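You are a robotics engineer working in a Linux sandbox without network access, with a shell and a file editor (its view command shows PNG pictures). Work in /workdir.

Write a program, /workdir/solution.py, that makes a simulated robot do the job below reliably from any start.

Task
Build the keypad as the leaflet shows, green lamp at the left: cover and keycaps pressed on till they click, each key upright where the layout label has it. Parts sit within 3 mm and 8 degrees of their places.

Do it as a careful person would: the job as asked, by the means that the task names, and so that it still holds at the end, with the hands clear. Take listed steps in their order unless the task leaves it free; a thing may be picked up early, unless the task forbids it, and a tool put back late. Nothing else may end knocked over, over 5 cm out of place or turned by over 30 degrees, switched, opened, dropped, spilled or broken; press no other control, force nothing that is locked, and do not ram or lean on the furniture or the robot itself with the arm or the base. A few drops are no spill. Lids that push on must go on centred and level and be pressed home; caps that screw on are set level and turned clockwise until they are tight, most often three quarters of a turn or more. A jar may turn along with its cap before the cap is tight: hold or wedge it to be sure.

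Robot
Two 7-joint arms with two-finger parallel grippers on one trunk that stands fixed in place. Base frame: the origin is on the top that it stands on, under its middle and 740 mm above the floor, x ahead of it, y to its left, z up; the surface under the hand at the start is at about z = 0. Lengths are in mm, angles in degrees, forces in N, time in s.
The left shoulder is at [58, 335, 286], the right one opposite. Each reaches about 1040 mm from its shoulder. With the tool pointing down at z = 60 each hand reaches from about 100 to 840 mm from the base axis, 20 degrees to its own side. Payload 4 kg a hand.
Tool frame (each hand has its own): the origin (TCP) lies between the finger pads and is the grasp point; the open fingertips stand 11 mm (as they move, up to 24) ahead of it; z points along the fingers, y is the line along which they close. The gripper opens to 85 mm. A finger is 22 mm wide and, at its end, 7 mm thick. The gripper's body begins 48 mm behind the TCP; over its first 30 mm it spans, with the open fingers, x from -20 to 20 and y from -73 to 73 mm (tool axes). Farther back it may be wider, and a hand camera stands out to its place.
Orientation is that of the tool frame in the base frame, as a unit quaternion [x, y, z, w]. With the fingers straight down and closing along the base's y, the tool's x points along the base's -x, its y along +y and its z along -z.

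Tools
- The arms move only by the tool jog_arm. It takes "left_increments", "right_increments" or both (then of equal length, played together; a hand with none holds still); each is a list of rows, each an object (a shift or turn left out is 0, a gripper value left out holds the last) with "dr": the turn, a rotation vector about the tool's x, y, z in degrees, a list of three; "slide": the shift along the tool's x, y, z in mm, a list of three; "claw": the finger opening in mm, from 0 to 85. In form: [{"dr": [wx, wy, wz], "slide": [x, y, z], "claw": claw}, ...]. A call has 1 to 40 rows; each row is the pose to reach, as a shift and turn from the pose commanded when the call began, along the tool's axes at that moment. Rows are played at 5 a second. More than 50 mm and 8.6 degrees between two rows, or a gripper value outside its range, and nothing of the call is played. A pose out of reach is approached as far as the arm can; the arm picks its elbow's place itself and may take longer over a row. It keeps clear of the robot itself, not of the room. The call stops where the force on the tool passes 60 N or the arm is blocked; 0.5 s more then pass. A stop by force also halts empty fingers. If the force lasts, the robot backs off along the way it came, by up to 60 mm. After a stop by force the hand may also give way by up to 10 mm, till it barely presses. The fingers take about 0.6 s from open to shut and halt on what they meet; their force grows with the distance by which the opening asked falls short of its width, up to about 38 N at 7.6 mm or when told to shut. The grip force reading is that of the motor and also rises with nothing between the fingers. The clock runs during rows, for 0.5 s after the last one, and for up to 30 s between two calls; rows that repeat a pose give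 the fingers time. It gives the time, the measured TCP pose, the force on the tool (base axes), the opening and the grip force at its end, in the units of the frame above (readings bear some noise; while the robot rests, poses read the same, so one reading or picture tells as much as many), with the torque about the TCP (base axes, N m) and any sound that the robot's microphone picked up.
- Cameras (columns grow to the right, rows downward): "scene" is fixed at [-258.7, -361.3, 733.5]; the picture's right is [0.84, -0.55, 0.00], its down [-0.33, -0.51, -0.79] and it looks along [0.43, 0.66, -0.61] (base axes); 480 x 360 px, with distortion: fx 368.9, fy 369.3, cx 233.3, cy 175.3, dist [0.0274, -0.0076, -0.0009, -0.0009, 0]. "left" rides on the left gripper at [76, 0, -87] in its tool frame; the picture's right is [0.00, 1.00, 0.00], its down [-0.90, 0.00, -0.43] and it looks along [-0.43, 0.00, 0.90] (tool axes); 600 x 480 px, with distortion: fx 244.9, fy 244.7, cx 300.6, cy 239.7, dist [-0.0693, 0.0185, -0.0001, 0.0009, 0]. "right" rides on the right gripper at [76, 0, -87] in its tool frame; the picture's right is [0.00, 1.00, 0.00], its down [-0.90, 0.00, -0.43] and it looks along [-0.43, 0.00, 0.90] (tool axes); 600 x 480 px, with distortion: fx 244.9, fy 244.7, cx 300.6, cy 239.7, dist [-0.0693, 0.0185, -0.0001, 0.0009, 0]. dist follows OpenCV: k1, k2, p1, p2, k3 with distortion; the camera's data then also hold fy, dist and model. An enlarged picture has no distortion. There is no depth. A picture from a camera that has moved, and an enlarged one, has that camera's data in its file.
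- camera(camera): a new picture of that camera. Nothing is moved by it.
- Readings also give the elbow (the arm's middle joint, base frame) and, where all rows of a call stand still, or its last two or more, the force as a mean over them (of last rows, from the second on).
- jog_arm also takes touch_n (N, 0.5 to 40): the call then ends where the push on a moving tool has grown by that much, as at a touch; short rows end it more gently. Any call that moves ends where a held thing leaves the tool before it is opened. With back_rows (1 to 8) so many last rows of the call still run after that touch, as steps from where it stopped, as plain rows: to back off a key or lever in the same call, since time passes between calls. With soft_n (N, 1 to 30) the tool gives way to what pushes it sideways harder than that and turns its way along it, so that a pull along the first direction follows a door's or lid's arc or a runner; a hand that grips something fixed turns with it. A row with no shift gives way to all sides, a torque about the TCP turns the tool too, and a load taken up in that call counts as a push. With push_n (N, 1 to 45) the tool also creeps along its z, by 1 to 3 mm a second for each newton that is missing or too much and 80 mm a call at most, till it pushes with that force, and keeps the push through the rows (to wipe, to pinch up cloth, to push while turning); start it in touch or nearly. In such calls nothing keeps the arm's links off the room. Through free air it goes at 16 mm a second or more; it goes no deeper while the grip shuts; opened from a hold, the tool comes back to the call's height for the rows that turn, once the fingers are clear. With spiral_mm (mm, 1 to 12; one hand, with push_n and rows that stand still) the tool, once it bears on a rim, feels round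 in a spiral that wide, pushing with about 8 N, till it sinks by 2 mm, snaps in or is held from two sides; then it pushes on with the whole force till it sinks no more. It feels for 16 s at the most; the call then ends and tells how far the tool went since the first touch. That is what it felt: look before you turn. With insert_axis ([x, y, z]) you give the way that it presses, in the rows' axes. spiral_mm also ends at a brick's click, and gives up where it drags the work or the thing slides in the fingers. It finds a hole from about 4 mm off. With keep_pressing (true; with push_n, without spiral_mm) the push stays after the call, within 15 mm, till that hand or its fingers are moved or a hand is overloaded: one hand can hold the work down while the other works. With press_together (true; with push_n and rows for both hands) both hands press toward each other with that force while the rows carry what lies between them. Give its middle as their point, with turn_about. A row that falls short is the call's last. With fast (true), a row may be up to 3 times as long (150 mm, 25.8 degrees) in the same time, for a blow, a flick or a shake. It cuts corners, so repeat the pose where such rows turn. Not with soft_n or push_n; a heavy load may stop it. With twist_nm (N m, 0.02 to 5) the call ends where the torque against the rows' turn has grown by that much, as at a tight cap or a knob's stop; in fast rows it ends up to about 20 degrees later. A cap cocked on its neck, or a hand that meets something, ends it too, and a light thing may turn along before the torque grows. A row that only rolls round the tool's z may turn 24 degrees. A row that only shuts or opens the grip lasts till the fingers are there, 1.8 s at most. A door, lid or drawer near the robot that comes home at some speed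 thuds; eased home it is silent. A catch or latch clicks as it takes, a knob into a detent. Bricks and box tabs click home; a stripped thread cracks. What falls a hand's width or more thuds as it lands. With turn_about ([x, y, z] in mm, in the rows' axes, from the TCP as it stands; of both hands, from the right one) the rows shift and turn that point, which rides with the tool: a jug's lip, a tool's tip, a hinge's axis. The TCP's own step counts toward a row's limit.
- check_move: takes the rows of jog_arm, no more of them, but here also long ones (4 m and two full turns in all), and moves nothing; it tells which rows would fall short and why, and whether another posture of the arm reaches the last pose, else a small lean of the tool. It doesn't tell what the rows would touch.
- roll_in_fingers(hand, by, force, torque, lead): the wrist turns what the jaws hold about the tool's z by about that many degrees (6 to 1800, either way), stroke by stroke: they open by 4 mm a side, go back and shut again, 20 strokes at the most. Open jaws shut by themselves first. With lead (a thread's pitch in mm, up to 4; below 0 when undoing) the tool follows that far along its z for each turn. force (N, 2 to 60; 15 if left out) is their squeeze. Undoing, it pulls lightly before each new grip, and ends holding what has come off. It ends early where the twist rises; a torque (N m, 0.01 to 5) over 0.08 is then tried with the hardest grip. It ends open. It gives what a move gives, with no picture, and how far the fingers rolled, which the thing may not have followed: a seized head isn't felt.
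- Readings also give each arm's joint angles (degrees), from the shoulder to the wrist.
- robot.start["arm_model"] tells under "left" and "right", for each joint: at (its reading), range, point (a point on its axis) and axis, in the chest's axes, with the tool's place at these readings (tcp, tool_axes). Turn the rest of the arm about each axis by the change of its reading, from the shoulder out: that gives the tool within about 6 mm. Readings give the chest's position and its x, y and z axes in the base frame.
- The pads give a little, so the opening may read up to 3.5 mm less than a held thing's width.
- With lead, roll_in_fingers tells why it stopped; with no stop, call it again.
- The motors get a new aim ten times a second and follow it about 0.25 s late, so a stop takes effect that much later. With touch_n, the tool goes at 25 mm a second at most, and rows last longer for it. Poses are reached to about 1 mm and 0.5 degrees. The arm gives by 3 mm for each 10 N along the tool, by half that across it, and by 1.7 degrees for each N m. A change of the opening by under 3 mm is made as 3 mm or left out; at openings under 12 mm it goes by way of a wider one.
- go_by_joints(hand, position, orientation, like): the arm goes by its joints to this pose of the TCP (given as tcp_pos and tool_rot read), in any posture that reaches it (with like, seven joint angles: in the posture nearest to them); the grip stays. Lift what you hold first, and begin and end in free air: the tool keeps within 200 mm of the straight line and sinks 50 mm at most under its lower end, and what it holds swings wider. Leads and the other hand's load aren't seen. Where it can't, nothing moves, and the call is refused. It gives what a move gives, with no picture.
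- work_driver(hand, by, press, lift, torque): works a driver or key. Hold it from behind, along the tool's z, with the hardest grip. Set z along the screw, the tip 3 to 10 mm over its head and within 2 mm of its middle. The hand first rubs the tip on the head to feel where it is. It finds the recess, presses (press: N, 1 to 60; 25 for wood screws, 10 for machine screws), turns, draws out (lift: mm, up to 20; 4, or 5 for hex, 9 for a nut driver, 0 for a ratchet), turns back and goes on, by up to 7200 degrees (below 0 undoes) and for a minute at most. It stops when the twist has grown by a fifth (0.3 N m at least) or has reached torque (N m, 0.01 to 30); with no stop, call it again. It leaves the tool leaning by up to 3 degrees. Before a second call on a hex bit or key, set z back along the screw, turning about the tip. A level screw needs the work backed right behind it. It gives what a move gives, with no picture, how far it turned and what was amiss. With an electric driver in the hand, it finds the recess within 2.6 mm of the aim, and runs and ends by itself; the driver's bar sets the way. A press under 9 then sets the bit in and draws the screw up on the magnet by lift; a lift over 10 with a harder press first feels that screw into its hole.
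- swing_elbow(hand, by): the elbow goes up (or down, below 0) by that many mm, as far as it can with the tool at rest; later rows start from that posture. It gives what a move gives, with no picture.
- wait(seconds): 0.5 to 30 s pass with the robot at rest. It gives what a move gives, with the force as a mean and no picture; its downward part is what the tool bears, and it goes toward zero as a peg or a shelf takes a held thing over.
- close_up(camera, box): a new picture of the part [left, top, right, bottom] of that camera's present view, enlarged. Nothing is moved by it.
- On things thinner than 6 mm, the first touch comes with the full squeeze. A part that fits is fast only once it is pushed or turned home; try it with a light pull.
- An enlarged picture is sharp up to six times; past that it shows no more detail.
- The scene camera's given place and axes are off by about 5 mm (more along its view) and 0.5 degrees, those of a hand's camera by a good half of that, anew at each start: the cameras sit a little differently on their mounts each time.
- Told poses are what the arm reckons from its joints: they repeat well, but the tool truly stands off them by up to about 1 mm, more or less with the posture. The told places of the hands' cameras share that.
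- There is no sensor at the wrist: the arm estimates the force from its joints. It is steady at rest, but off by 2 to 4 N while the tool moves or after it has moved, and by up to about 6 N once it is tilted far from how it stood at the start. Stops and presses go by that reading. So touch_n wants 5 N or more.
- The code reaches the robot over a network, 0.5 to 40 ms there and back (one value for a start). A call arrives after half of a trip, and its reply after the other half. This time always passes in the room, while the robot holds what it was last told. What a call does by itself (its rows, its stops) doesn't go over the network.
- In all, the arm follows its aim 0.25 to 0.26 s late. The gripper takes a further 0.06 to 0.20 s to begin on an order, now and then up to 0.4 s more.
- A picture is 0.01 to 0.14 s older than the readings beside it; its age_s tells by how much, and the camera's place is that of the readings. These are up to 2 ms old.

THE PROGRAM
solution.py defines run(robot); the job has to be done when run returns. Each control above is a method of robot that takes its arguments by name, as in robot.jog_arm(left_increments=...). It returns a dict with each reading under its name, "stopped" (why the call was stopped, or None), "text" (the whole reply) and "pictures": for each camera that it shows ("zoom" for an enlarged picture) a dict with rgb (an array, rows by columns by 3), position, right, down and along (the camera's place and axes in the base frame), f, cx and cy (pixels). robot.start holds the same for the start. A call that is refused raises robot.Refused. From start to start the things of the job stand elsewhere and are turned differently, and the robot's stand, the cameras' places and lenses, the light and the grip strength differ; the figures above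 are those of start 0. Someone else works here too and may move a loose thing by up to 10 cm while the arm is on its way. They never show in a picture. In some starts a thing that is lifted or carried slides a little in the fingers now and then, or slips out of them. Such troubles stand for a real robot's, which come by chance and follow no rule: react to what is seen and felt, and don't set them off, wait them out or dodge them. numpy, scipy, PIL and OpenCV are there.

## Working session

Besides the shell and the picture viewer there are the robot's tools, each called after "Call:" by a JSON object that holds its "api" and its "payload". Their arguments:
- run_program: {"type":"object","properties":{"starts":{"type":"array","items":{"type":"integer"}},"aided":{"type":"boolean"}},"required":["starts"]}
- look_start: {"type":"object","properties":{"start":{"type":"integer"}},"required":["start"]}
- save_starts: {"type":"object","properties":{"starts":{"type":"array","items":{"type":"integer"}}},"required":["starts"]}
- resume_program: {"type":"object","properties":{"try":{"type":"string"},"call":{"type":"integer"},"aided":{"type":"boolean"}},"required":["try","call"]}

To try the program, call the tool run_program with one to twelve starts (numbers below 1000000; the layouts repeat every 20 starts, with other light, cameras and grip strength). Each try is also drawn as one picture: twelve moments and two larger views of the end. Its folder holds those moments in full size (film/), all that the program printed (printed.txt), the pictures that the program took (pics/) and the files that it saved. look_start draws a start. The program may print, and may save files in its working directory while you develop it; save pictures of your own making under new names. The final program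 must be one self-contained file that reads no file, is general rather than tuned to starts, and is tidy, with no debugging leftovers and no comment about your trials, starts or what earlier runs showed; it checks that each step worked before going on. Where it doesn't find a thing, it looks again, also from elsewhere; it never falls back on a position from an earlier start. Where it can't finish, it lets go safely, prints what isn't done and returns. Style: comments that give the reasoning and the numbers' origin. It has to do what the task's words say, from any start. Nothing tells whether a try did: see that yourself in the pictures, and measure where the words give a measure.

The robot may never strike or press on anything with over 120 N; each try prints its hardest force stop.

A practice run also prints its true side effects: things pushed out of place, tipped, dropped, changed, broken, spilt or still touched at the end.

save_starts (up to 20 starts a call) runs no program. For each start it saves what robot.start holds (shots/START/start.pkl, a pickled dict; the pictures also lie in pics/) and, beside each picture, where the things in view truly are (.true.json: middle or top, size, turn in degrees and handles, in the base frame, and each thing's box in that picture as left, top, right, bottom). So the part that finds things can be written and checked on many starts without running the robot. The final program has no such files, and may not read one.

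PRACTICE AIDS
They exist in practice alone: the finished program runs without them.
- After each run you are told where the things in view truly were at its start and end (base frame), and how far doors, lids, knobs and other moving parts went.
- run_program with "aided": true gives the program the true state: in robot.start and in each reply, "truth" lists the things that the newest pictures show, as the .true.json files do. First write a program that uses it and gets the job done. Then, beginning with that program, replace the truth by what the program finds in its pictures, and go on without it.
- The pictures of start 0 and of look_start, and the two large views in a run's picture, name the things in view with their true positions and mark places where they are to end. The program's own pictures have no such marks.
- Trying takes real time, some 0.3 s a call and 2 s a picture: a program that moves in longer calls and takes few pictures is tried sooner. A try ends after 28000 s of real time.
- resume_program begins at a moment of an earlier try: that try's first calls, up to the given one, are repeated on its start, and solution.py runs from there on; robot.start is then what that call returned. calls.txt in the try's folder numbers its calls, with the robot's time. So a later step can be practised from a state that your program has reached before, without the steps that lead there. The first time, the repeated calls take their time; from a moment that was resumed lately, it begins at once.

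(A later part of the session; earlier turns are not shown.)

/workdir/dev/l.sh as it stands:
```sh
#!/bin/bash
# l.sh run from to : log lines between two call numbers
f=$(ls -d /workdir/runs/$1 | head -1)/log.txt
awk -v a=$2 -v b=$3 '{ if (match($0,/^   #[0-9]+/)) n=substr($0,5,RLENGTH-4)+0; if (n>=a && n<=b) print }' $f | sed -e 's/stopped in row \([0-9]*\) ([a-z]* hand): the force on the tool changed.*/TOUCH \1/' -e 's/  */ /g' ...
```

```bash
cd /workdir && dev/l.sh 053_start37 40 153 220; cat tmp/g2.py; cat dev/p1.py
```

```text
 #40 close_up [50, 0, 552, 401]
 measure back plate 6 [326.28 387.04 29.97 -89.4 0.01 -0.7 ] ('vs guess', array([ 0.62, -0.12, -0.7 , 0.23, -0.12, -0.47])) [([326.0, 382.0, 38.0], -89.0, 1, [29.0, 46.0])]
 sight_jig [ 0.27 -0.37 -0.06 -0.05]
 #41 t=75.9 l 2 [325.2 433.6 45.5 -90.62 -20.12] F [-0.4, 0.0, -1.2] w 56.0 41.5 j [-38, 34, 1, 127, -29, 35, -25] 
 #42 close_up [51, 0, 545, 395]
 measure back plate 6 [324.83 387.61 20.78 -90.34 -0.1 -0.48] ('vs guess', array([ 0.02, 0.17, 0.02, 0.06, 0.14, -0.21])) [([325.0, 382.0, 28.0], -90.0, 0, [20.0, 36.0])]
 sight_jig [ 0. -0.17 0.06 -0.02]
 #43 t=76.9 l 2 [324.9 433. 46.1 -90.11 -19.71] F [-0.4, 0.1, -1.8] w 56.0 41.7 j [-37, 34, 2, 127, -29, 35, -26] 
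 #44 t=77.8 l 2 [325.7 433.7 45.4 -90.65 -20.28] F [-0.6, -0.1, -1.4] w 56.0 41.3 j [-38, 34, 1, 127, -29, 36, -25] 
 #45 t=78.8 l 2 [324.7 432.3 46.2 -90.62 -19.78] F [0.3, 0.6, -2.4] w 56.0 41.1 j [-38, 34, 1, 127, -29, 35, -25] 
 #46 t=79.7 l 2 [325.3 433.1 46. -90.08 -20.19] F [0.9, 0.4, -2.6] w 56.0 41.6 j [-38, 34, 1, 127, -29, 36, -25] 
 #47 t=83.5 l 17 [325.1 433.1 36.1 -90.17 -20.28] F [-1.5, 0.1, -0.2] w 56.0 41.9 j [-38, 36, 0, 127, -30, 34, -24] TOUCH 17
 #48 t=84.6 l 2 [325.1 433.2 36.1 -90.17 -20.28] F [-1.4, 0.2, -0.4] w 64.0 0.1 j [-38, 36, 0, 127, -30, 34, -24] 
 #49 t=86.2 l 5 [325.5 433.1 51.4 -90.17 -20.28] F [0.5, 0.5, -1.7] w 64.0 0.2 j [-38, 33, 2, 127, -28, 36, -26] 
 #50 t=88.3 l 8 [ 303.1 410.3 94.4 -134.97 -11.53] F [0.7, 0.6, 0.0] w 85.1 0.2 j [-24, 23, -1, 129, -6, 39, -17] 
 #51 t=90.4 l 8 [ 280.7 387. 98.1 -180. -2.98] F [0.4, -0.2, -0.4] w 85.1 0.0 j [-22, 16, -10, 139, 7, 28, 6] 
 #52 close_up [60, 0, 540, 383]
 measure back plate 8 [325.53 388.03 12.67 -89.97 0.19 1.73] ('vs guess', array([-0.83, 0.67, 0.67, 0.15, 0.19, 1.73])) [([325.0, 382.0, 19.0], -90.0, 0, [12.0, 27.0])]
 measure back plate 8 [325.57 388.11 12.74 -89.96 0.17 2.17] ('vs guess', array([-0.08, 0.04, 0.07, 0.01, -0.02, 0.44])) [([325.0, 382.0, 19.0], -90.0, 0, [12.0, 27.0])]
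 sight_jig [ 0.31 0.09 -0. -0.01]
== laying the circuit sheet
 measure circuit sheet 8 [144.19 624.45 29.48 79.13 -0.02 2.77] ('vs guess', array([-2.76, -1.86, 1.48, 1.13, -0.02, 2.77])) [([432.0, 680.0, 28.0], -91.0, 0, [28.0, 29.0])]
 measure circuit sheet 8 [145.36 623.65 30.72 79.41 0.25 2.53] ('vs guess', array([-0.57, -1.24, 1.31, 0.27, 0.28, -0.23])) [([432.0, 680.0, 28.0], -91.0, 0, [28.0, 29.0])]
 #53 t=94.8 l 12 [ 85. 639.8 102.4 -194.88 10.19] F [-0.4, -0.4, -1.2] w 85.1 0.0 j [-113, 25, -24, 125, 0, 35, 106] 
 #54 close_up [87, 0, 510, 337]
 #55 t=98.6 l 8 [ 266.7 556. 167.9 -180.33 -11.82] F [0.9, 0.1, -0.2] w 84.8 0.1 j [-41, 17, -1, 116, 9, 56, 34] 
 #56 t=100.7 l 8 [ 366. 406.9 298.6 -164.84 -15.74] F [-0.1, 0.6, -0.7] w 84.8 0.1 j [-19, 14, -5, 94, 1, 88, -2] 
 #57 camera 
 measure circuit sheet 8 [331.44 390.08 33.41 90.03 -0.21 15.45] ('vs guess', array([-6.45, -2.49, 5.41, 0.03, -0.21, 15.45])) [([432.0, 680.0, 28.0], -91.0, 0, [28.0, 29.0])]
 measure circuit sheet 8 [331.49 389.95 33.52 89.94 -0.4 16.75] ('vs guess', array([-0.13, -0.02, 0.12, -0.03, -0.21, 1.3 ])) [([432.0, 680.0, 28.0], -91.0, 0, [28.0, 29.0])]
 #58 t=104.3 l 10 [ 287.1 389.6 117.7 -179.77 -3.09] F [0.1, -0.6, -0.8] w 85.1 0.0 j [-21, 13, -8, 137, 4, 34, 10] 
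 #59 close_up [87, 0, 509, 337]
 measure circuit sheet 8 [329.36 383.59 34.81 90.09 -0.1 7.8 ] ('vs guess', array([-4.36, 0.13, 1.29, 0.09, -0.1 , 7.8 ])) [([432.0, 680.0, 28.0], -91.0, 0, [28.0, 29.0])]
 #60 t=107.5 l 8 [ 414.9 387.2 299.3 -179.97 -15.98] F [0.3, 0.7, -0.4] w 85.1 0.1 j [-14, 20, -9, 86, 4, 90, 5] 
 #61 camera 
 measure circuit sheet 8 [432.81 679.27 29.06 88.86 -0.15 0.25] ('vs guess', array([-2.27, -1.86, 1.06, -1.14, -0.15, 0.25])) [([432.0, 680.0, 28.0], -91.0, 0, [28.0, 29.0])]
 measure circuit sheet 8 [432.98 678.79 29.81 88.86 -0.08 -0.11] ('vs guess', array([-0.48, -0.18, 0.75, 0.01, 0.07, -0.36])) [([432.0, 680.0, 28.0], -91.0, 0, [28.0, 29.0])]
 #62 t=110.8 l 11 [ 371.5 679. 101.3 -179.98 9.98] F [1.0, -1.3, 0.0] w 85.1 0.2 j [-60, 33, -8, 106, -6, 35, 57] 
 #63 close_up [87, 0, 517, 343]
 measure circuit sheet 8 [431.99 680.21 28.18 -91.03 0.11 -0.09] ('vs guess', array([-1.4 , -1.03, -1.62, 0.1 , 0.04, -0.19])) [([432.0, 680.0, 28.0], -91.0, 0, [28.0, 29.0])]
 measure circuit sheet 8 [431.98 680.21 28.18 -91.03 0.11 -0.09] ('vs guess', array([-0.01, -0. , -0. , -0. , -0. , 0. ])) [([432.0, 680.0, 28.0], -91.0, 0, [28.0, 29.0])]
 sight_jig [-0.58 -0.3 -0.06 0.04]
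 #64 t=113.0 l 8 [ 402.2 656.5 96.1 -225.94 -4.83] F [-0.5, -0.9, -0.5] w 64.0 0.0 j [-48, 37, -11, 98, 16, 47, 74] 
 #65 t=115.1 l 8 [ 430.4 634.2 71. -270.7 -19.95] F [0.3, -0.7, 0.7] w 64.0 0.0 j [-33, 36, -6, 110, 45, 31, 80] 
 #66 close_up [115, 65, 483, 360]
 measure circuit sheet 5 [432.54 679.99 27.9 -91.1 0.15 0.05] ('vs guess', array([ 0.21, 0.55, -0.27, -0.06, 0.04, 0.13])) [([432.0, 680.0, 28.0], -91.0, 0, [28.0, 29.0])]
 #67 t=117.7 l 10 [ 432.3 635. 48.1 -271.25 -20.54] F [0.2, 0.0, -1.5] w 64.0 0.0 j [-30, 39, -3, 112, 48, 27, 76] 
 #68 t=119.0 l 2 [ 432.4 635.1 48.3 -271.25 -20.54] F [0.3, 0.2, -1.4] w 48.8 16.9 j [-30, 39, -3, 112, 48, 27, 76] 
 #69 t=120.5 l 5 [ 432.2 634.5 60.6 -271.27 -20.46] F [0.0, 0.3, -1.0] w 48.8 16.5 j [-31, 38, -5, 111, 47, 29, 78] 
 #70 t=123.1 l 10 [ 324.8 343.9 61.2 -269.65 -19.88] F [0.6, -0.2, -1.2] w 48.8 17.3 j [13, 29, -7, 136, 47, 31, 26] 
 #71 close_up [68, 14, 530, 384]
 measure circuit sheet 8 [323.93 388.65 40.01 -89.15 -0.48 -0.22] ('vs guess', array([-0.11, -0.56, -0.29, 0.5 , -0.36, -0.11])) [([324.0, 389.0, 41.0], -89.0, 1, [39.0, 42.0])]
 sight_jig [ 0.21 -0.34 -0.22 -0.04]
 #72 t=124.1 l 2 [ 326.1 343.1 50.1 -270.68 -20.28] F [1.9, 0.1, -1.4] w 48.8 16.1 j [15, 31, -5, 137, 51, 29, 22] 
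 #73 close_up [70, 12, 534, 383]
 measure circuit sheet 8 [326.54 388.26 29.2 -90.15 -0.1 0.33] ('vs guess', array([-0.25, 0.42, -0.02, 0.03, -0.02, 0.31])) [([326.0, 389.0, 30.0], -90.0, 0, [29.0, 31.0])]
 sight_jig [-0.11 0.11 -0.1 -0. ]
 #74 t=125.1 l 2 [ 325.5 343.6 49.9 -270.62 -20.44] F [2.2, -0.1, -1.3] w 48.8 16.6 j [15, 31, -6, 137, 50, 29, 23] 
 #75 t=126.1 l 2 [ 325.1 342.8 49.7 -270.62 -20.44] F [2.1, -0.3, -1.4] w 48.8 16.0 j [15, 31, -6, 137, 50, 29, 22] 
 #76 t=128.2 l 8 [ 325. 342.7 45.1 -270.62 -20.44] F [1.4, -1.5, -1.2] w 48.8 16.7 j [16, 32, -5, 137, 52, 28, 21] 
 #77 t=129.3 l 2 [ 325. 342.7 45.2 -270.68 -20.28] F [1.4, -1.8, -0.5] w 58.4 0.0 j [16, 32, -4, 138, 52, 28, 20] 
 #78 t=130.8 l 5 [ 325. 342.4 60.8 -270.55 -20.29] F [0.6, -1.0, -0.4] w 58.4 0.0 j [14, 29, -7, 137, 48, 31, 24] 
 #79 t=132.9 l 8 [ 303. 365.6 97. -225.02 -11.74] F [1.2, 1.1, -0.5] w 85.1 0.0 j [-5, 21, -8, 133, 18, 37, 27] 
 #80 t=135.1 l 8 [ 281.5 387.9 103.2 -180.01 -3.21] F [0.5, -0.5, -1.3] w 85.1 0.1 j [-14, 14, 0, 139, 2, 30, 12] 
 #81 close_up [73, 0, 529, 364]
 measure circuit sheet 8 [325.62 387.88 20.21 -89.8 0.09 0.43] ('vs guess', array([0.42, 0.37, 0.54, 0.2 , 0.09, 0.43])) [([325.0, 388.0, 20.0], -90.0, 0, [20.0, 21.0])]
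 measure circuit sheet 8 [325.62 387.87 20.22 -89.8 0.1 0.44] ('vs guess', array([ 0.01, 0. , 0. , -0. , 0.01, 0.01])) [([325.0, 388.0, 20.0], -90.0, 0, [20.0, 21.0])]
 sight_jig [ 0.23 -0. 0.08 0.01]
== laying the dome sheet
 measure dome sheet 8 [351.2 683.37 29.25 90.91 -0.18 0.06] ('vs guess', array([-1.17, -1.25, 1.25, 0.91, -0.18, 0.06])) [([350.0, 684.0, 31.0], -89.0, 0, [28.0, 34.0])]
 measure dome sheet 8 [351.44 682.99 29.75 90.95 -0.09 -0.09] ('vs guess', array([-0.38, -0.24, 0.51, 0.04, 0.09, -0.14])) [([350.0, 684.0, 31.0], -89.0, 0, [28.0, 34.0])]
 #82 t=138.2 l 10 [ 289.7 683.8 101.2 -180.1 9.87] F [-0.5, -1.4, -1.3] w 85.1 0.0 j [-68, 29, -6, 113, -11, 34, 72] 
 #83 close_up [85, 0, 517, 345]
 measure dome sheet 8 [350.01 684.34 27.99 -89.03 0.11 -0.04] ('vs guess', array([-1.37, -1.41, -1.76, 0.02, 0.01, -0.13])) [([350.0, 684.0, 31.0], -89.0, 0, [28.0, 34.0])]
 measure dome sheet 8 [350.01 684.35 27.98 -89.03 0.1 -0.04] ('vs guess', array([-0.01, -0. , -0. , -0. , -0.01, 0. ])) [([350.0, 684.0, 31.0], -89.0, 0, [28.0, 34.0])]
 sight_jig [-0.36 -0.31 -0.06 0.01]
 #84 t=140.4 l 8 [ 320.8 660.1 96.2 -224.47 -4.71] F [-1.0, 0.5, -0.4] w 64.3 0.0 j [-53, 31, -6, 109, 13, 40, 82] 
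 #85 t=142.6 l 8 [ 350.2 638. 72.9 -269.4 -19.95] F [0.3, 0.3, 0.0] w 64.3 0.0 j [-33, 31, 3, 123, 47, 21, 81] 
 #86 close_up [112, 63, 482, 359]
 measure dome sheet 5 [350.36 684. 27.72 -89.1 0.17 0.04] ('vs guess', array([ 0.36, 0.34, -0.27, -0.07, 0.07, 0.09])) [([350.0, 684.0, 31.0], -89.0, 0, [28.0, 34.0])]
 #87 t=145.1 l 10 [ 350.5 637.2 49.7 -268.76 -19.95] F [1.2, 0.4, -0.4] w 64.3 0.1 j [-30, 34, 7, 124, 50, 16, 76] 
 #88 t=146.5 l 2 [ 350.6 637. 50.5 -268.77 -19.87] F [1.5, -0.6, 1.8] w 25.6 5.3 j [-30, 34, 7, 124, 50, 16, 76] 
 #89 t=148.0 l 5 [ 351.1 636.9 61.2 -268.76 -19.95] F [0.7, -0.3, -1.0] w 25.9 4.6 j [-31, 33, 5, 123, 48, 19, 78] 
 #90 t=150.5 l 10 [ 324. 341.3 61.2 -270.3 -20.28] F [0.1, -0.6, -0.1] w 25.9 4.2 j [18, 29, -2, 136, 44, 30, 29] 
 #91 close_up [68, 23, 519, 384]
 measure dome sheet 8 [324.94 387.46 34.13 -90.88 -3.67 -0.1 ] ('vs guess', array([ 1.01, 0.76, -4.62, -0.58, -3.95, 0.04])) [([325.0, 390.0, 35.0], -91.0, 3, [26.0, 44.0])]
 sight_jig [ 0.15 -0.09 -0.27 -0.02]
 #92 t=151.5 l 2 [ 326.1 340.3 63.8 -269.27 -23.92] F [-0.5, -0.6, -0.5] w 25.9 4.8 j [22, 30, -2, 135, 44, 33, 25] 
 #93 close_up [79, 14, 535, 379]
 measure dome sheet 8 [326.14 388.11 35.82 -90.01 -4.45 0.29] ('vs guess', array([-0.01, -0.14, -3.9 , -0.15, -4.43, 0.22])) [([326.0, 390.0, 37.0], -90.0, 4, [26.0, 48.0])]
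 sight_jig [-0.12 -0.12 0. -0.01]
 #94 t=152.5 l 2 [ 325.6 339. 64.3 -269.23 -28.41] F [0.7, -1.1, -1.6] w 25.9 4.3 j [27, 32, 0, 134, 45, 37, 21] 
 #95 close_up [59, 0, 552, 394]
 measure dome sheet 8 [325.66 387.73 36. -89.99 -4.67 0.16] ('vs guess', array([ 1.12, 0.13, -4.14, -0.01, -4.7 , 0.06])) [([325.0, 391.0, 37.0], -90.0, 4, [26.0, 49.0])]
 sight_jig [ 0.33 0.13 -0.14 -0. ]
 #96 t=153.5 l 2 [ 325.6 337.1 52.4 -269.33 -32.87] F [1.0, 0.2, -1.9] w 25.9 4.3 j [32, 37, 1, 132, 46, 39, 15] 
 #97 close_up [37, 0, 573, 428]
 measure dome sheet 8 [325.62 389.23 27.38 -90. -0.24 0.38] ('vs guess', array([-1.35, -0.14, -0.6 , 0.09, -0.03, 0.19])) [([326.0, 391.0, 29.0], -90.0, 1, [26.0, 32.0])]
 sight_jig [-0.15 -0.34 0.1 -0.03]
 #98 t=154.6 l 2 [ 324. 336.4 52.8 -269.32 -33.28] F [0.8, 0.1, -1.5] w 25.9 4.4 j [32, 37, 1, 132, 46, 39, 14] 
 #99 t=155.5 l 2 [ 325.1 335.5 53.8 -269.29 -33.13] F [0.6, -0.5, -0.8] w 25.9 4.2 j [32, 37, 0, 132, 45, 40, 16] 
 #100 t=156.4 l 2 [ 325.7 336.4 52.5 -269.33 -32.87] F [0.7, -0.7, -0.9] w 25.9 4.8 j [32, 37, 1, 132, 46, 39, 15] 
 #101 t=157.3 l 2 [ 324.2 335.9 53.6 -269.32 -33.28] F [0.4, -1.5, -0.6] w 25.9 4.2 j [32, 37, 1, 132, 46, 39, 14] 
 #102 t=158.6 l 2 [ 324.2 335.9 53.6 -269.32 -33.28] F [0.4, -1.5, -0.2] w 62.4 0.1 j [32, 37, 1, 132, 46, 39, 14] 
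 #103 t=160.2 l 5 [ 324.6 335.8 68.7 -269.32 -33.28] F [0.8, -1.5, -1.1] w 62.4 0.1 j [32, 34, 0, 132, 44, 42, 17] 
 #104 t=162.3 l 8 [ 303.4 361.8 97.3 -224.38 -18.23] F [0.8, 0.0, 0.0] w 85.1 0.1 j [7, 24, 1, 129, 16, 43, 25] 
 #105 t=164.4 l 8 [ 280.2 388.5 104.9 -180.12 -2.98] F [-0.5, 0.2, -1.0] w 85.1 0.1 j [-8, 14, 7, 139, -2, 30, 17] 
 #106 close_up [74, 0, 529, 364]
 measure dome sheet 8 [324.67 389.31 25.13 -90. 0.08 9.51] ('vs guess', array([-1.14, -0.4 , 4.64, 0.02, 0.08, 9.51])) [([324.0, 390.0, 28.0], -90.0, 10, [21.0, 35.0])]
 measure dome sheet 8 [324.67 389.31 25.15 -90. 0.08 9.58] ('vs guess', array([-0.01, 0.01, 0.02, 0. , -0. , 0.07])) [([324.0, 390.0, 28.0], -90.0, 10, [21.0, 35.0])]
 sight_jig [ 0.19 -0.12 0.03 -0.01]
 #107 t=166.1 l 5 [ 325.2 389.1 62.2 -180.23 -0.23] F [0.1, -1.2, 0.7] w 0.0 34.2 j [-10, 24, 4, 137, -5, 19, 18] 
 #108 t=167.0 l 2 [ 324.7 389.4 58.6 -179.66 -0.11] F [-0.1, -1.1, 0.0] w 0.0 34.6 j [-10, 25, 4, 138, -6, 18, 18] 
 #109 t=167.9 l 2 [ 324.6 389.2 58.7 -180.23 0.23] F [-0.1, -0.6, 0.2] w 0.0 34.7 j [-9, 25, 4, 138, -5, 17, 18] 
 #110 t=168.8 l 2 [ 325.3 389.9 58.9 -180.23 -0.11] F [0.1, 0.0, -0.1] w 0.0 34.5 j [-10, 25, 4, 138, -5, 18, 19] 
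 #111 t=169.7 l 2 [ 324.5 389.8 58.8 -179.66 0.34] F [-0.2, -0.1, 0.3] w 0.0 34.8 j [-11, 25, 3, 138, -6, 17, 19] 
 #112 t=173.6 l 19 [ 324.7 389.8 52.2 -179.66 0.34] F [0.6, -0.3, 1.8] w 0.0 32.7 j [-11, 26, 3, 138, -6, 16, 19] TOUCH 16
 #113 t=177.1 l 15 [ 325.9 387.3 51.7 -179.66 0.46] F [-1.6, 1.3, 5.8] w 0.0 32.8 j [-10, 26, 3, 138, -6, 16, 19] 
 #114 t=178.8 l 6 [ 326.7 386.9 70.3 -179.66 0.46] F [-0.5, -0.8, -0.5] w 0.0 34.3 j [-10, 22, 4, 137, -6, 20, 18] 
 #115 t=180.3 l 5 [ 280.5 388.7 109.9 -180.11 -3.44] F [0.1, -0.9, -0.9] w 85.1 0.0 j [-8, 13, 7, 138, -1, 32, 16] 
 #116 close_up [61, 0, 537, 380]
 measure dome sheet 8 [326.73 386.04 23.89 -89.61 -0.84 0.11] ('vs guess', array([ 3.28, 1.82, -1.58, 0.54, -0.83, -9.47])) [([327.0, 387.0, 27.0], -90.0, 2, [21.0, 33.0])]
 measure dome sheet 8 [326.73 386.16 23.88 -89.59 -0.94 -0.02] ('vs guess', array([-0.12, -0. , -0.01, 0.02, -0.1 , -0.14])) [([327.0, 387.0, 27.0], -90.0, 2, [21.0, 33.0])]
 sight_jig [ 0.19 -0.01 -0.11 -0. ]
 #117 t=182.6 l 5 [ 326.7 386.2 61.8 -179.54 -0.11] F [0.3, -0.2, -0.4] w 0.0 34.1 j [-9, 24, 4, 137, -5, 19, 17] 
 #118 t=183.5 l 2 [ 326.7 387.2 57.6 -179.43 -0.11] F [0.2, 0.2, -0.4] w 0.0 34.5 j [-9, 25, 4, 138, -6, 18, 18] 
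 #119 t=184.4 l 2 [ 327.4 385.7 57.5 -179.54 0. ] F [-0.1, 0.4, 0.0] w 0.0 34.7 j [-9, 25, 4, 138, -6, 18, 17] 
 #120 t=185.3 l 2 [ 326.4 386.3 57.6 -179.43 0. ] F [0.3, -0.1, -0.2] w 0.0 34.3 j [-9, 25, 4, 138, -6, 18, 18] 
 #121 t=186.2 l 2 [ 326.6 386.9 57.6 -179.88 0.46] F [1.4, -0.1, 0.3] w 0.0 34.4 j [-9, 25, 4, 138, -5, 17, 18] 
 #122 t=190.5 l 19 [ 326.4 386.5 49.3 -179.88 0.46] F [0.9, -0.7, -0.8] w 0.0 35.2 j [-10, 26, 3, 138, -6, 15, 18] TOUCH 19
 #123 t=194.0 l 15 [ 325.4 390.1 49. -180. 0.57] F [1.8, -2.8, 4.6] w 0.0 32.8 j [-11, 26, 3, 139, -6, 14, 19] 
 #124 t=195.7 l 6 [ 324.1 390.7 67.4 -179.89 0.34] F [-0.2, 0.3, -0.8] w 0.0 34.6 j [-10, 23, 4, 138, -5, 19, 18] 
 #125 t=197.2 l 5 [ 282.8 386.4 107.5 -179.88 -2.98] F [0.1, -1.4, -0.3] w 84.8 0.1 j [-9, 14, 6, 139, -2, 31, 16] 
 #126 close_up [74, 0, 531, 365]
 measure dome sheet 8 [325.09 387.98 20.98 -90.36 0.08 0.76] ('vs guess', array([-1.87, -1.62, -2.87, -0.77, 1.02, 0.77])) [([325.0, 388.0, 24.0], -90.0, 0, [20.0, 27.0])]
 measure dome sheet 8 [325.08 387.67 20.96 -90.4 0.33 0.7 ] ('vs guess', array([ 0.3 , -0.01, -0.02, -0.04, 0.25, -0.06])) [([325.0, 388.0, 24.0], -90.0, 0, [20.0, 27.0])]
 sight_jig [ 0.28 -0.37 0.04 -0. ]
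== laying the cover
 measure cover 8 [441.12 368.49 0.14 90.65 0.17 -0.84] ('vs guess', array([-1.05, 1.83, 0.14, 0.65, 0.17, -0.84])) [([441.0, 368.0, 8.0], -89.0, 0, [0.0, 16.0])]
 measure cover 8 [441.18 368.5 0.22 90.66 0.19 -1.14] ('vs guess', array([ 0.01, -0.06, 0.08, 0.01, 0.02, -0.3 ])) [([441.0, 368.0, 8.0], -89.0, 0, [0.0, 16.0])]
 #127 t=199.6 l 6 [ 379.2 368.2 110.4 -180.21 9.87] F [-1.2, -0.3, -1.4] w 84.8 0.1 j [-6, 16, 3, 135, -6, 19, 14] 
 #128 close_up [109, 13, 491, 318]
 measure cover 8 [440.79 368.19 -0.23 -89.31 0.16 0.37] ('vs guess', array([ 0.31, -0.41, -0.44, 0.03, 0.35, -0.77])) [([441.0, 368.0, 8.0], -89.0, 0, [0.0, 16.0])]
 measure cover 8 [440.75 368.07 -0.22 -89.31 0.27 0.08] ('vs guess', array([ 0.11, -0.04, 0.01, -0.01, 0.11, -0.29])) [([441.0, 368.0, 8.0], -89.0, 0, [0.0, 16.0])]
 sight_jig [ 0.08 -0.13 -0.02 0.02]
 #129 t=201.9 l 8 [ 409.4 390.8 99.6 -134.77 -4.92] F [-0.6, -0.5, -0.2] w 62.7 0.0 j [-1, 27, 16, 117, -15, 42, -18] 
 #130 t=204.0 l 8 [439.8 413.3 49. -89.14 -19.95] F [-0.6, -0.4, -0.1] w 62.7 0.0 j [-15, 40, 17, 111, -40, 48, -30] 
 #131 close_up [107, 49, 498, 363]
 measure cover 5 [441.04 367.74 -0.49 -89.37 -0.26 0. ] ('vs guess', array([ 0.33, 0.29, -0.27, -0.05, -0.53, -0.08])) [([441.0, 368.0, 8.0], -89.0, 0, [0.0, 16.0])]
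 #132 t=206.6 l 10 [440.5 412.8 24.3 -89.32 -20.12] F [0.0, 0.7, -0.2] w 62.7 0.0 j [-16, 43, 15, 112, -42, 45, -27] 
 #133 t=207.7 l 2 [440.7 412.9 24.5 -89.24 -20.11] F [0.5, 0.8, 0.4] w 56.0 42.8 j [-16, 43, 15, 112, -42, 45, -27] 
 #134 t=209.3 l 5 [440.8 413.6 36.4 -89.32 -20.12] F [-0.5, -0.8, -1.7] w 56.0 42.3 j [-16, 41, 16, 112, -41, 46, -28] 
 #135 t=211.2 l 7 [324.8 432.9 64.6 -90.36 -19.78] F [0.3, 0.1, -1.0] w 56.0 43.1 j [-24, 32, 19, 127, -37, 43, -16] 
 #136 close_up [46, 0, 565, 415]
 measure cover 6 [324.7 388.24 39.51 -90.48 0.28 -0.35] ('vs guess', array([-0.35, 0.26, 0.16, -0.12, 0.06, -0.17])) [([324.0, 388.0, 48.0], -90.0, 0, [39.0, 57.0])]
 sight_jig [ 0.17 -0.12 0.07 0. ]
 #137 t=212.2 l 2 [325.3 433.2 55.1 -90.38 -19.95] F [-0.2, -0.1, -1.0] w 56.0 42.6 j [-25, 33, 18, 127, -39, 42, -14] 
 #138 close_up [44, 0, 559, 411]
 measure cover 6 [325.51 388.24 30.62 -90.49 0.05 -0.01] ('vs guess', array([ 0.22, 0.19, 0.48, 0.01, -0.07, 0. ])) [([325.0, 388.0, 39.0], -90.0, 0, [30.0, 47.0])]
 sight_jig [ 0.14 -0.01 0.08 -0.07]
 #139 t=213.2 l 2 [325.5 432.3 54.9 -89.89 -19.87] F [0.6, 0.1, -1.0] w 56.0 43.0 j [-25, 33, 18, 128, -39, 41, -14] 
 #140 t=214.1 l 2 [324.6 432.9 54.8 -90.33 -20.28] F [-0.3, -0.4, -1.0] w 56.0 42.4 j [-25, 33, 18, 127, -38, 42, -14] 
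 #141 t=215.1 l 2 [325.6 432.4 54.5 -90.33 -20.28] F [-0.3, -0.7, -1.0] w 56.0 42.4 j [-25, 34, 18, 127, -39, 42, -14] 
 #142 t=216.0 l 2 [325.3 433.7 54.1 -89.88 -19.79] F [0.4, -1.4, -0.6] w 56.0 42.7 j [-25, 33, 18, 128, -39, 41, -14] 
 #143 t=219.7 l 16 [325.2 433.1 45.8 -89.99 -20.12] F [-0.6, -1.0, 3.0] w 56.0 42.9 j [-26, 35, 17, 128, -40, 40, -13] 
 #144 t=220.8 l 2 [325.3 432.9 44.6 -89.92 -19.87] F [-0.4, -0.9, -0.4] w 64.0 0.1 j [-26, 35, 17, 128, -40, 40, -13] 
 #145 t=222.3 l 5 [325. 433. 59.7 -89.92 -19.87] F [-0.3, 0.0, -0.8] w 64.3 0.0 j [-25, 32, 18, 127, -38, 42, -15] 
 #146 t=224.5 l 8 [ 303. 410.7 99. -135.34 -11.39] F [-0.8, 0.1, -0.1] w 85.1 0.1 j [-11, 22, 15, 129, -14, 41, -7] 
 #147 t=226.6 l 8 [ 281.2 387.8 107.9 -179.54 -2.75] F [0.4, -0.4, -0.7] w 85.1 0.2 j [-9, 13, 6, 139, -2, 30, 16] 
 #148 close_up [60, 0, 541, 385]
 measure cover 8 [325.31 388.65 20.98 -89.78 -0.3 0.29] ('vs guess', array([-0.88, -0.03, 0.83, 0.53, -0.3 , 0.29])) [([325.0, 388.0, 29.0], -90.0, 0, [21.0, 37.0])]
 measure cover 8 [325.21 388.05 20.87 -90. 0.17 0.87] ('vs guess', array([ 0.6 , -0.1 , -0.11, -0.22, 0.47, 0.57])) [([325.0, 388.0, 29.0], -90.0, 0, [21.0, 37.0])]
 sight_jig [ 0.16 -0.06 0.11 0.02]
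== pressing the cover on
 #149 t=228.3 l 5 [ 325.2 387.8 67.9 -180.34 -0.23] F [-0.2, -0.1, -0.5] w 0.0 34.5 j [-9, 23, 4, 137, -4, 20, 17] 
 #150 t=229.4 l 3 [ 324.7 387.7 56.9 -179.77 0.11] F [0.4, -1.2, 0.0] w 0.0 34.4 j [-10, 25, 3, 138, -5, 17, 18] 
 #151 t=232.1 l 11 [ 326. 388.2 54.6 -179.77 0.23] F [-3.0, -1.2, 20.2] w 0.0 33.0 j [-10, 26, 3, 138, -5, 16, 18] 
 #152 t=233.4 l 4 [ 326.1 388.2 54.2 -179.77 0.23] F [-3.7, -1.4, 26.0] w 0.0 32.5 j [-10, 26, 3, 138, -5, 16, 18] heard: snap
 #153 t=235.8 l 9 [ 325.4 388.1 66.6 -179.77 0.23] F [0.6, 0.0, -0.1] w 0.0 34.4 j [-10, 23, 4, 137, -5, 19, 17] heard: pop
import sys,re,glob,numpy as np,pickle
for d in sorted(sum((glob.glob('/workdir/runs/%s*'%a) for a in sys.argv[1:]),[])):
    L=open(d+'/log.txt').read().split('\n'); stage=''; pops=0; n=None; pre=post=None; fs=[]
    for i,l in enumerate(L):
        if l.startswith('=='): stage=l
        if l.startswith('   #'): n=int(l.split()[0][1:])
        if 'pressing' in stage and 'pop' in l: pops+=1
        if 'pressing' in stage and 'snap' in l: fs.append(re.search(r'F (\[.*?\])',l)[1]+'z%s'%re.search(r'\[\s*\S+\s+\S+\s+(\S+)',l)[1])
        if 'close_up' in l and 'laying the cover' in stage: pre=n
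        if 'close_up' in l and 'checking' in stage and post is None: post=n
    if not fs: continue
    cs=pickle.load(open(d+'/calls.pkl','rb'))[1]
    def tr(n):
        if n is None: return ''
        T={t['name'].split()[-2 if 'sheet' in t['name'] else -1][:4]:t for t in cs[n-1][2].get('truth',[]) if 'key' not in t['name'].split()[-1]}
        c=T['cove']; o='cover %s %s tilt %s'%([int(x) for x in c['centre']],[int(x) for x in c['foot_top_z']],c['tilt'])
        for k in ('plat','circ','dome'):
            if k in T: o+=' %s %s%s'%(k[0],[int(a-b) for a,b in zip(T[k]['centre'][:2],c['centre'][:2])],[int(x) for x in T[k]['foot_top_z']] if k=='dome' else '')
        return o
    print(d[-11:],pops,tr(pre),'|',tr(post),fs[0])

def probe(robot):
    link = Link(robot); hand = Hand(link, 'left')
    def st(tag):
        _print(tag, hand.aim[:3], hand.reading('force'), link.sounds); link.sounds.clear()
    hand.mount_error = frame(0.09, -0.14, -2.12, -0.19, 0.16, -0.03)
    jig = frame(275.06, 537.22, 0, -89.94) @ np.linalg.inv(NEST); hand.leaflet = 430
    N = jig @ NEST
    def see():
        hand.travel(np.array([337.3, 537.6, 95.1, -0.12, 10.21]), claw=85)
        v = hand.picture(moved(N @ frame(z=20), COVER.box(22)))
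        j = sight_jig(v, jig); p = measure(v, COVER, j @ NEST @ frame(z=21), (3, 3, 3, 1, 2, 3), 3)
        _print('cover', numbers(between(j @ NEST, p)))
    aim = hand.aim_for(N @ frame(z=31) @ fingertip_on(0, -10)); aim[1] = 534
    for way in ((0, -2), (2, 0), (-2, 0), (0, 2), (-3, 0)):
        hand.travel(raised(aim, 12), claw=0)
        hand.go(raised(aim, 2), step=6)
        hand.lift(-4.5, step=1.5); st('touch')
        hand.jog([{"slide": (np.array([*way, 0]) @ hand.tool[:3, :3] * k).tolist()} for k in (0.25, .5, .75, 1, 1)]); st('drag %s' % (way,))
        hand.lift(-10, step=1.5); _print(link.sounds, hand.aim[:3], hand.reading("force"))
        hand.lift(17, step=3)
        popped = not link.latched; st("up")
        see()
        if not popped: break
```

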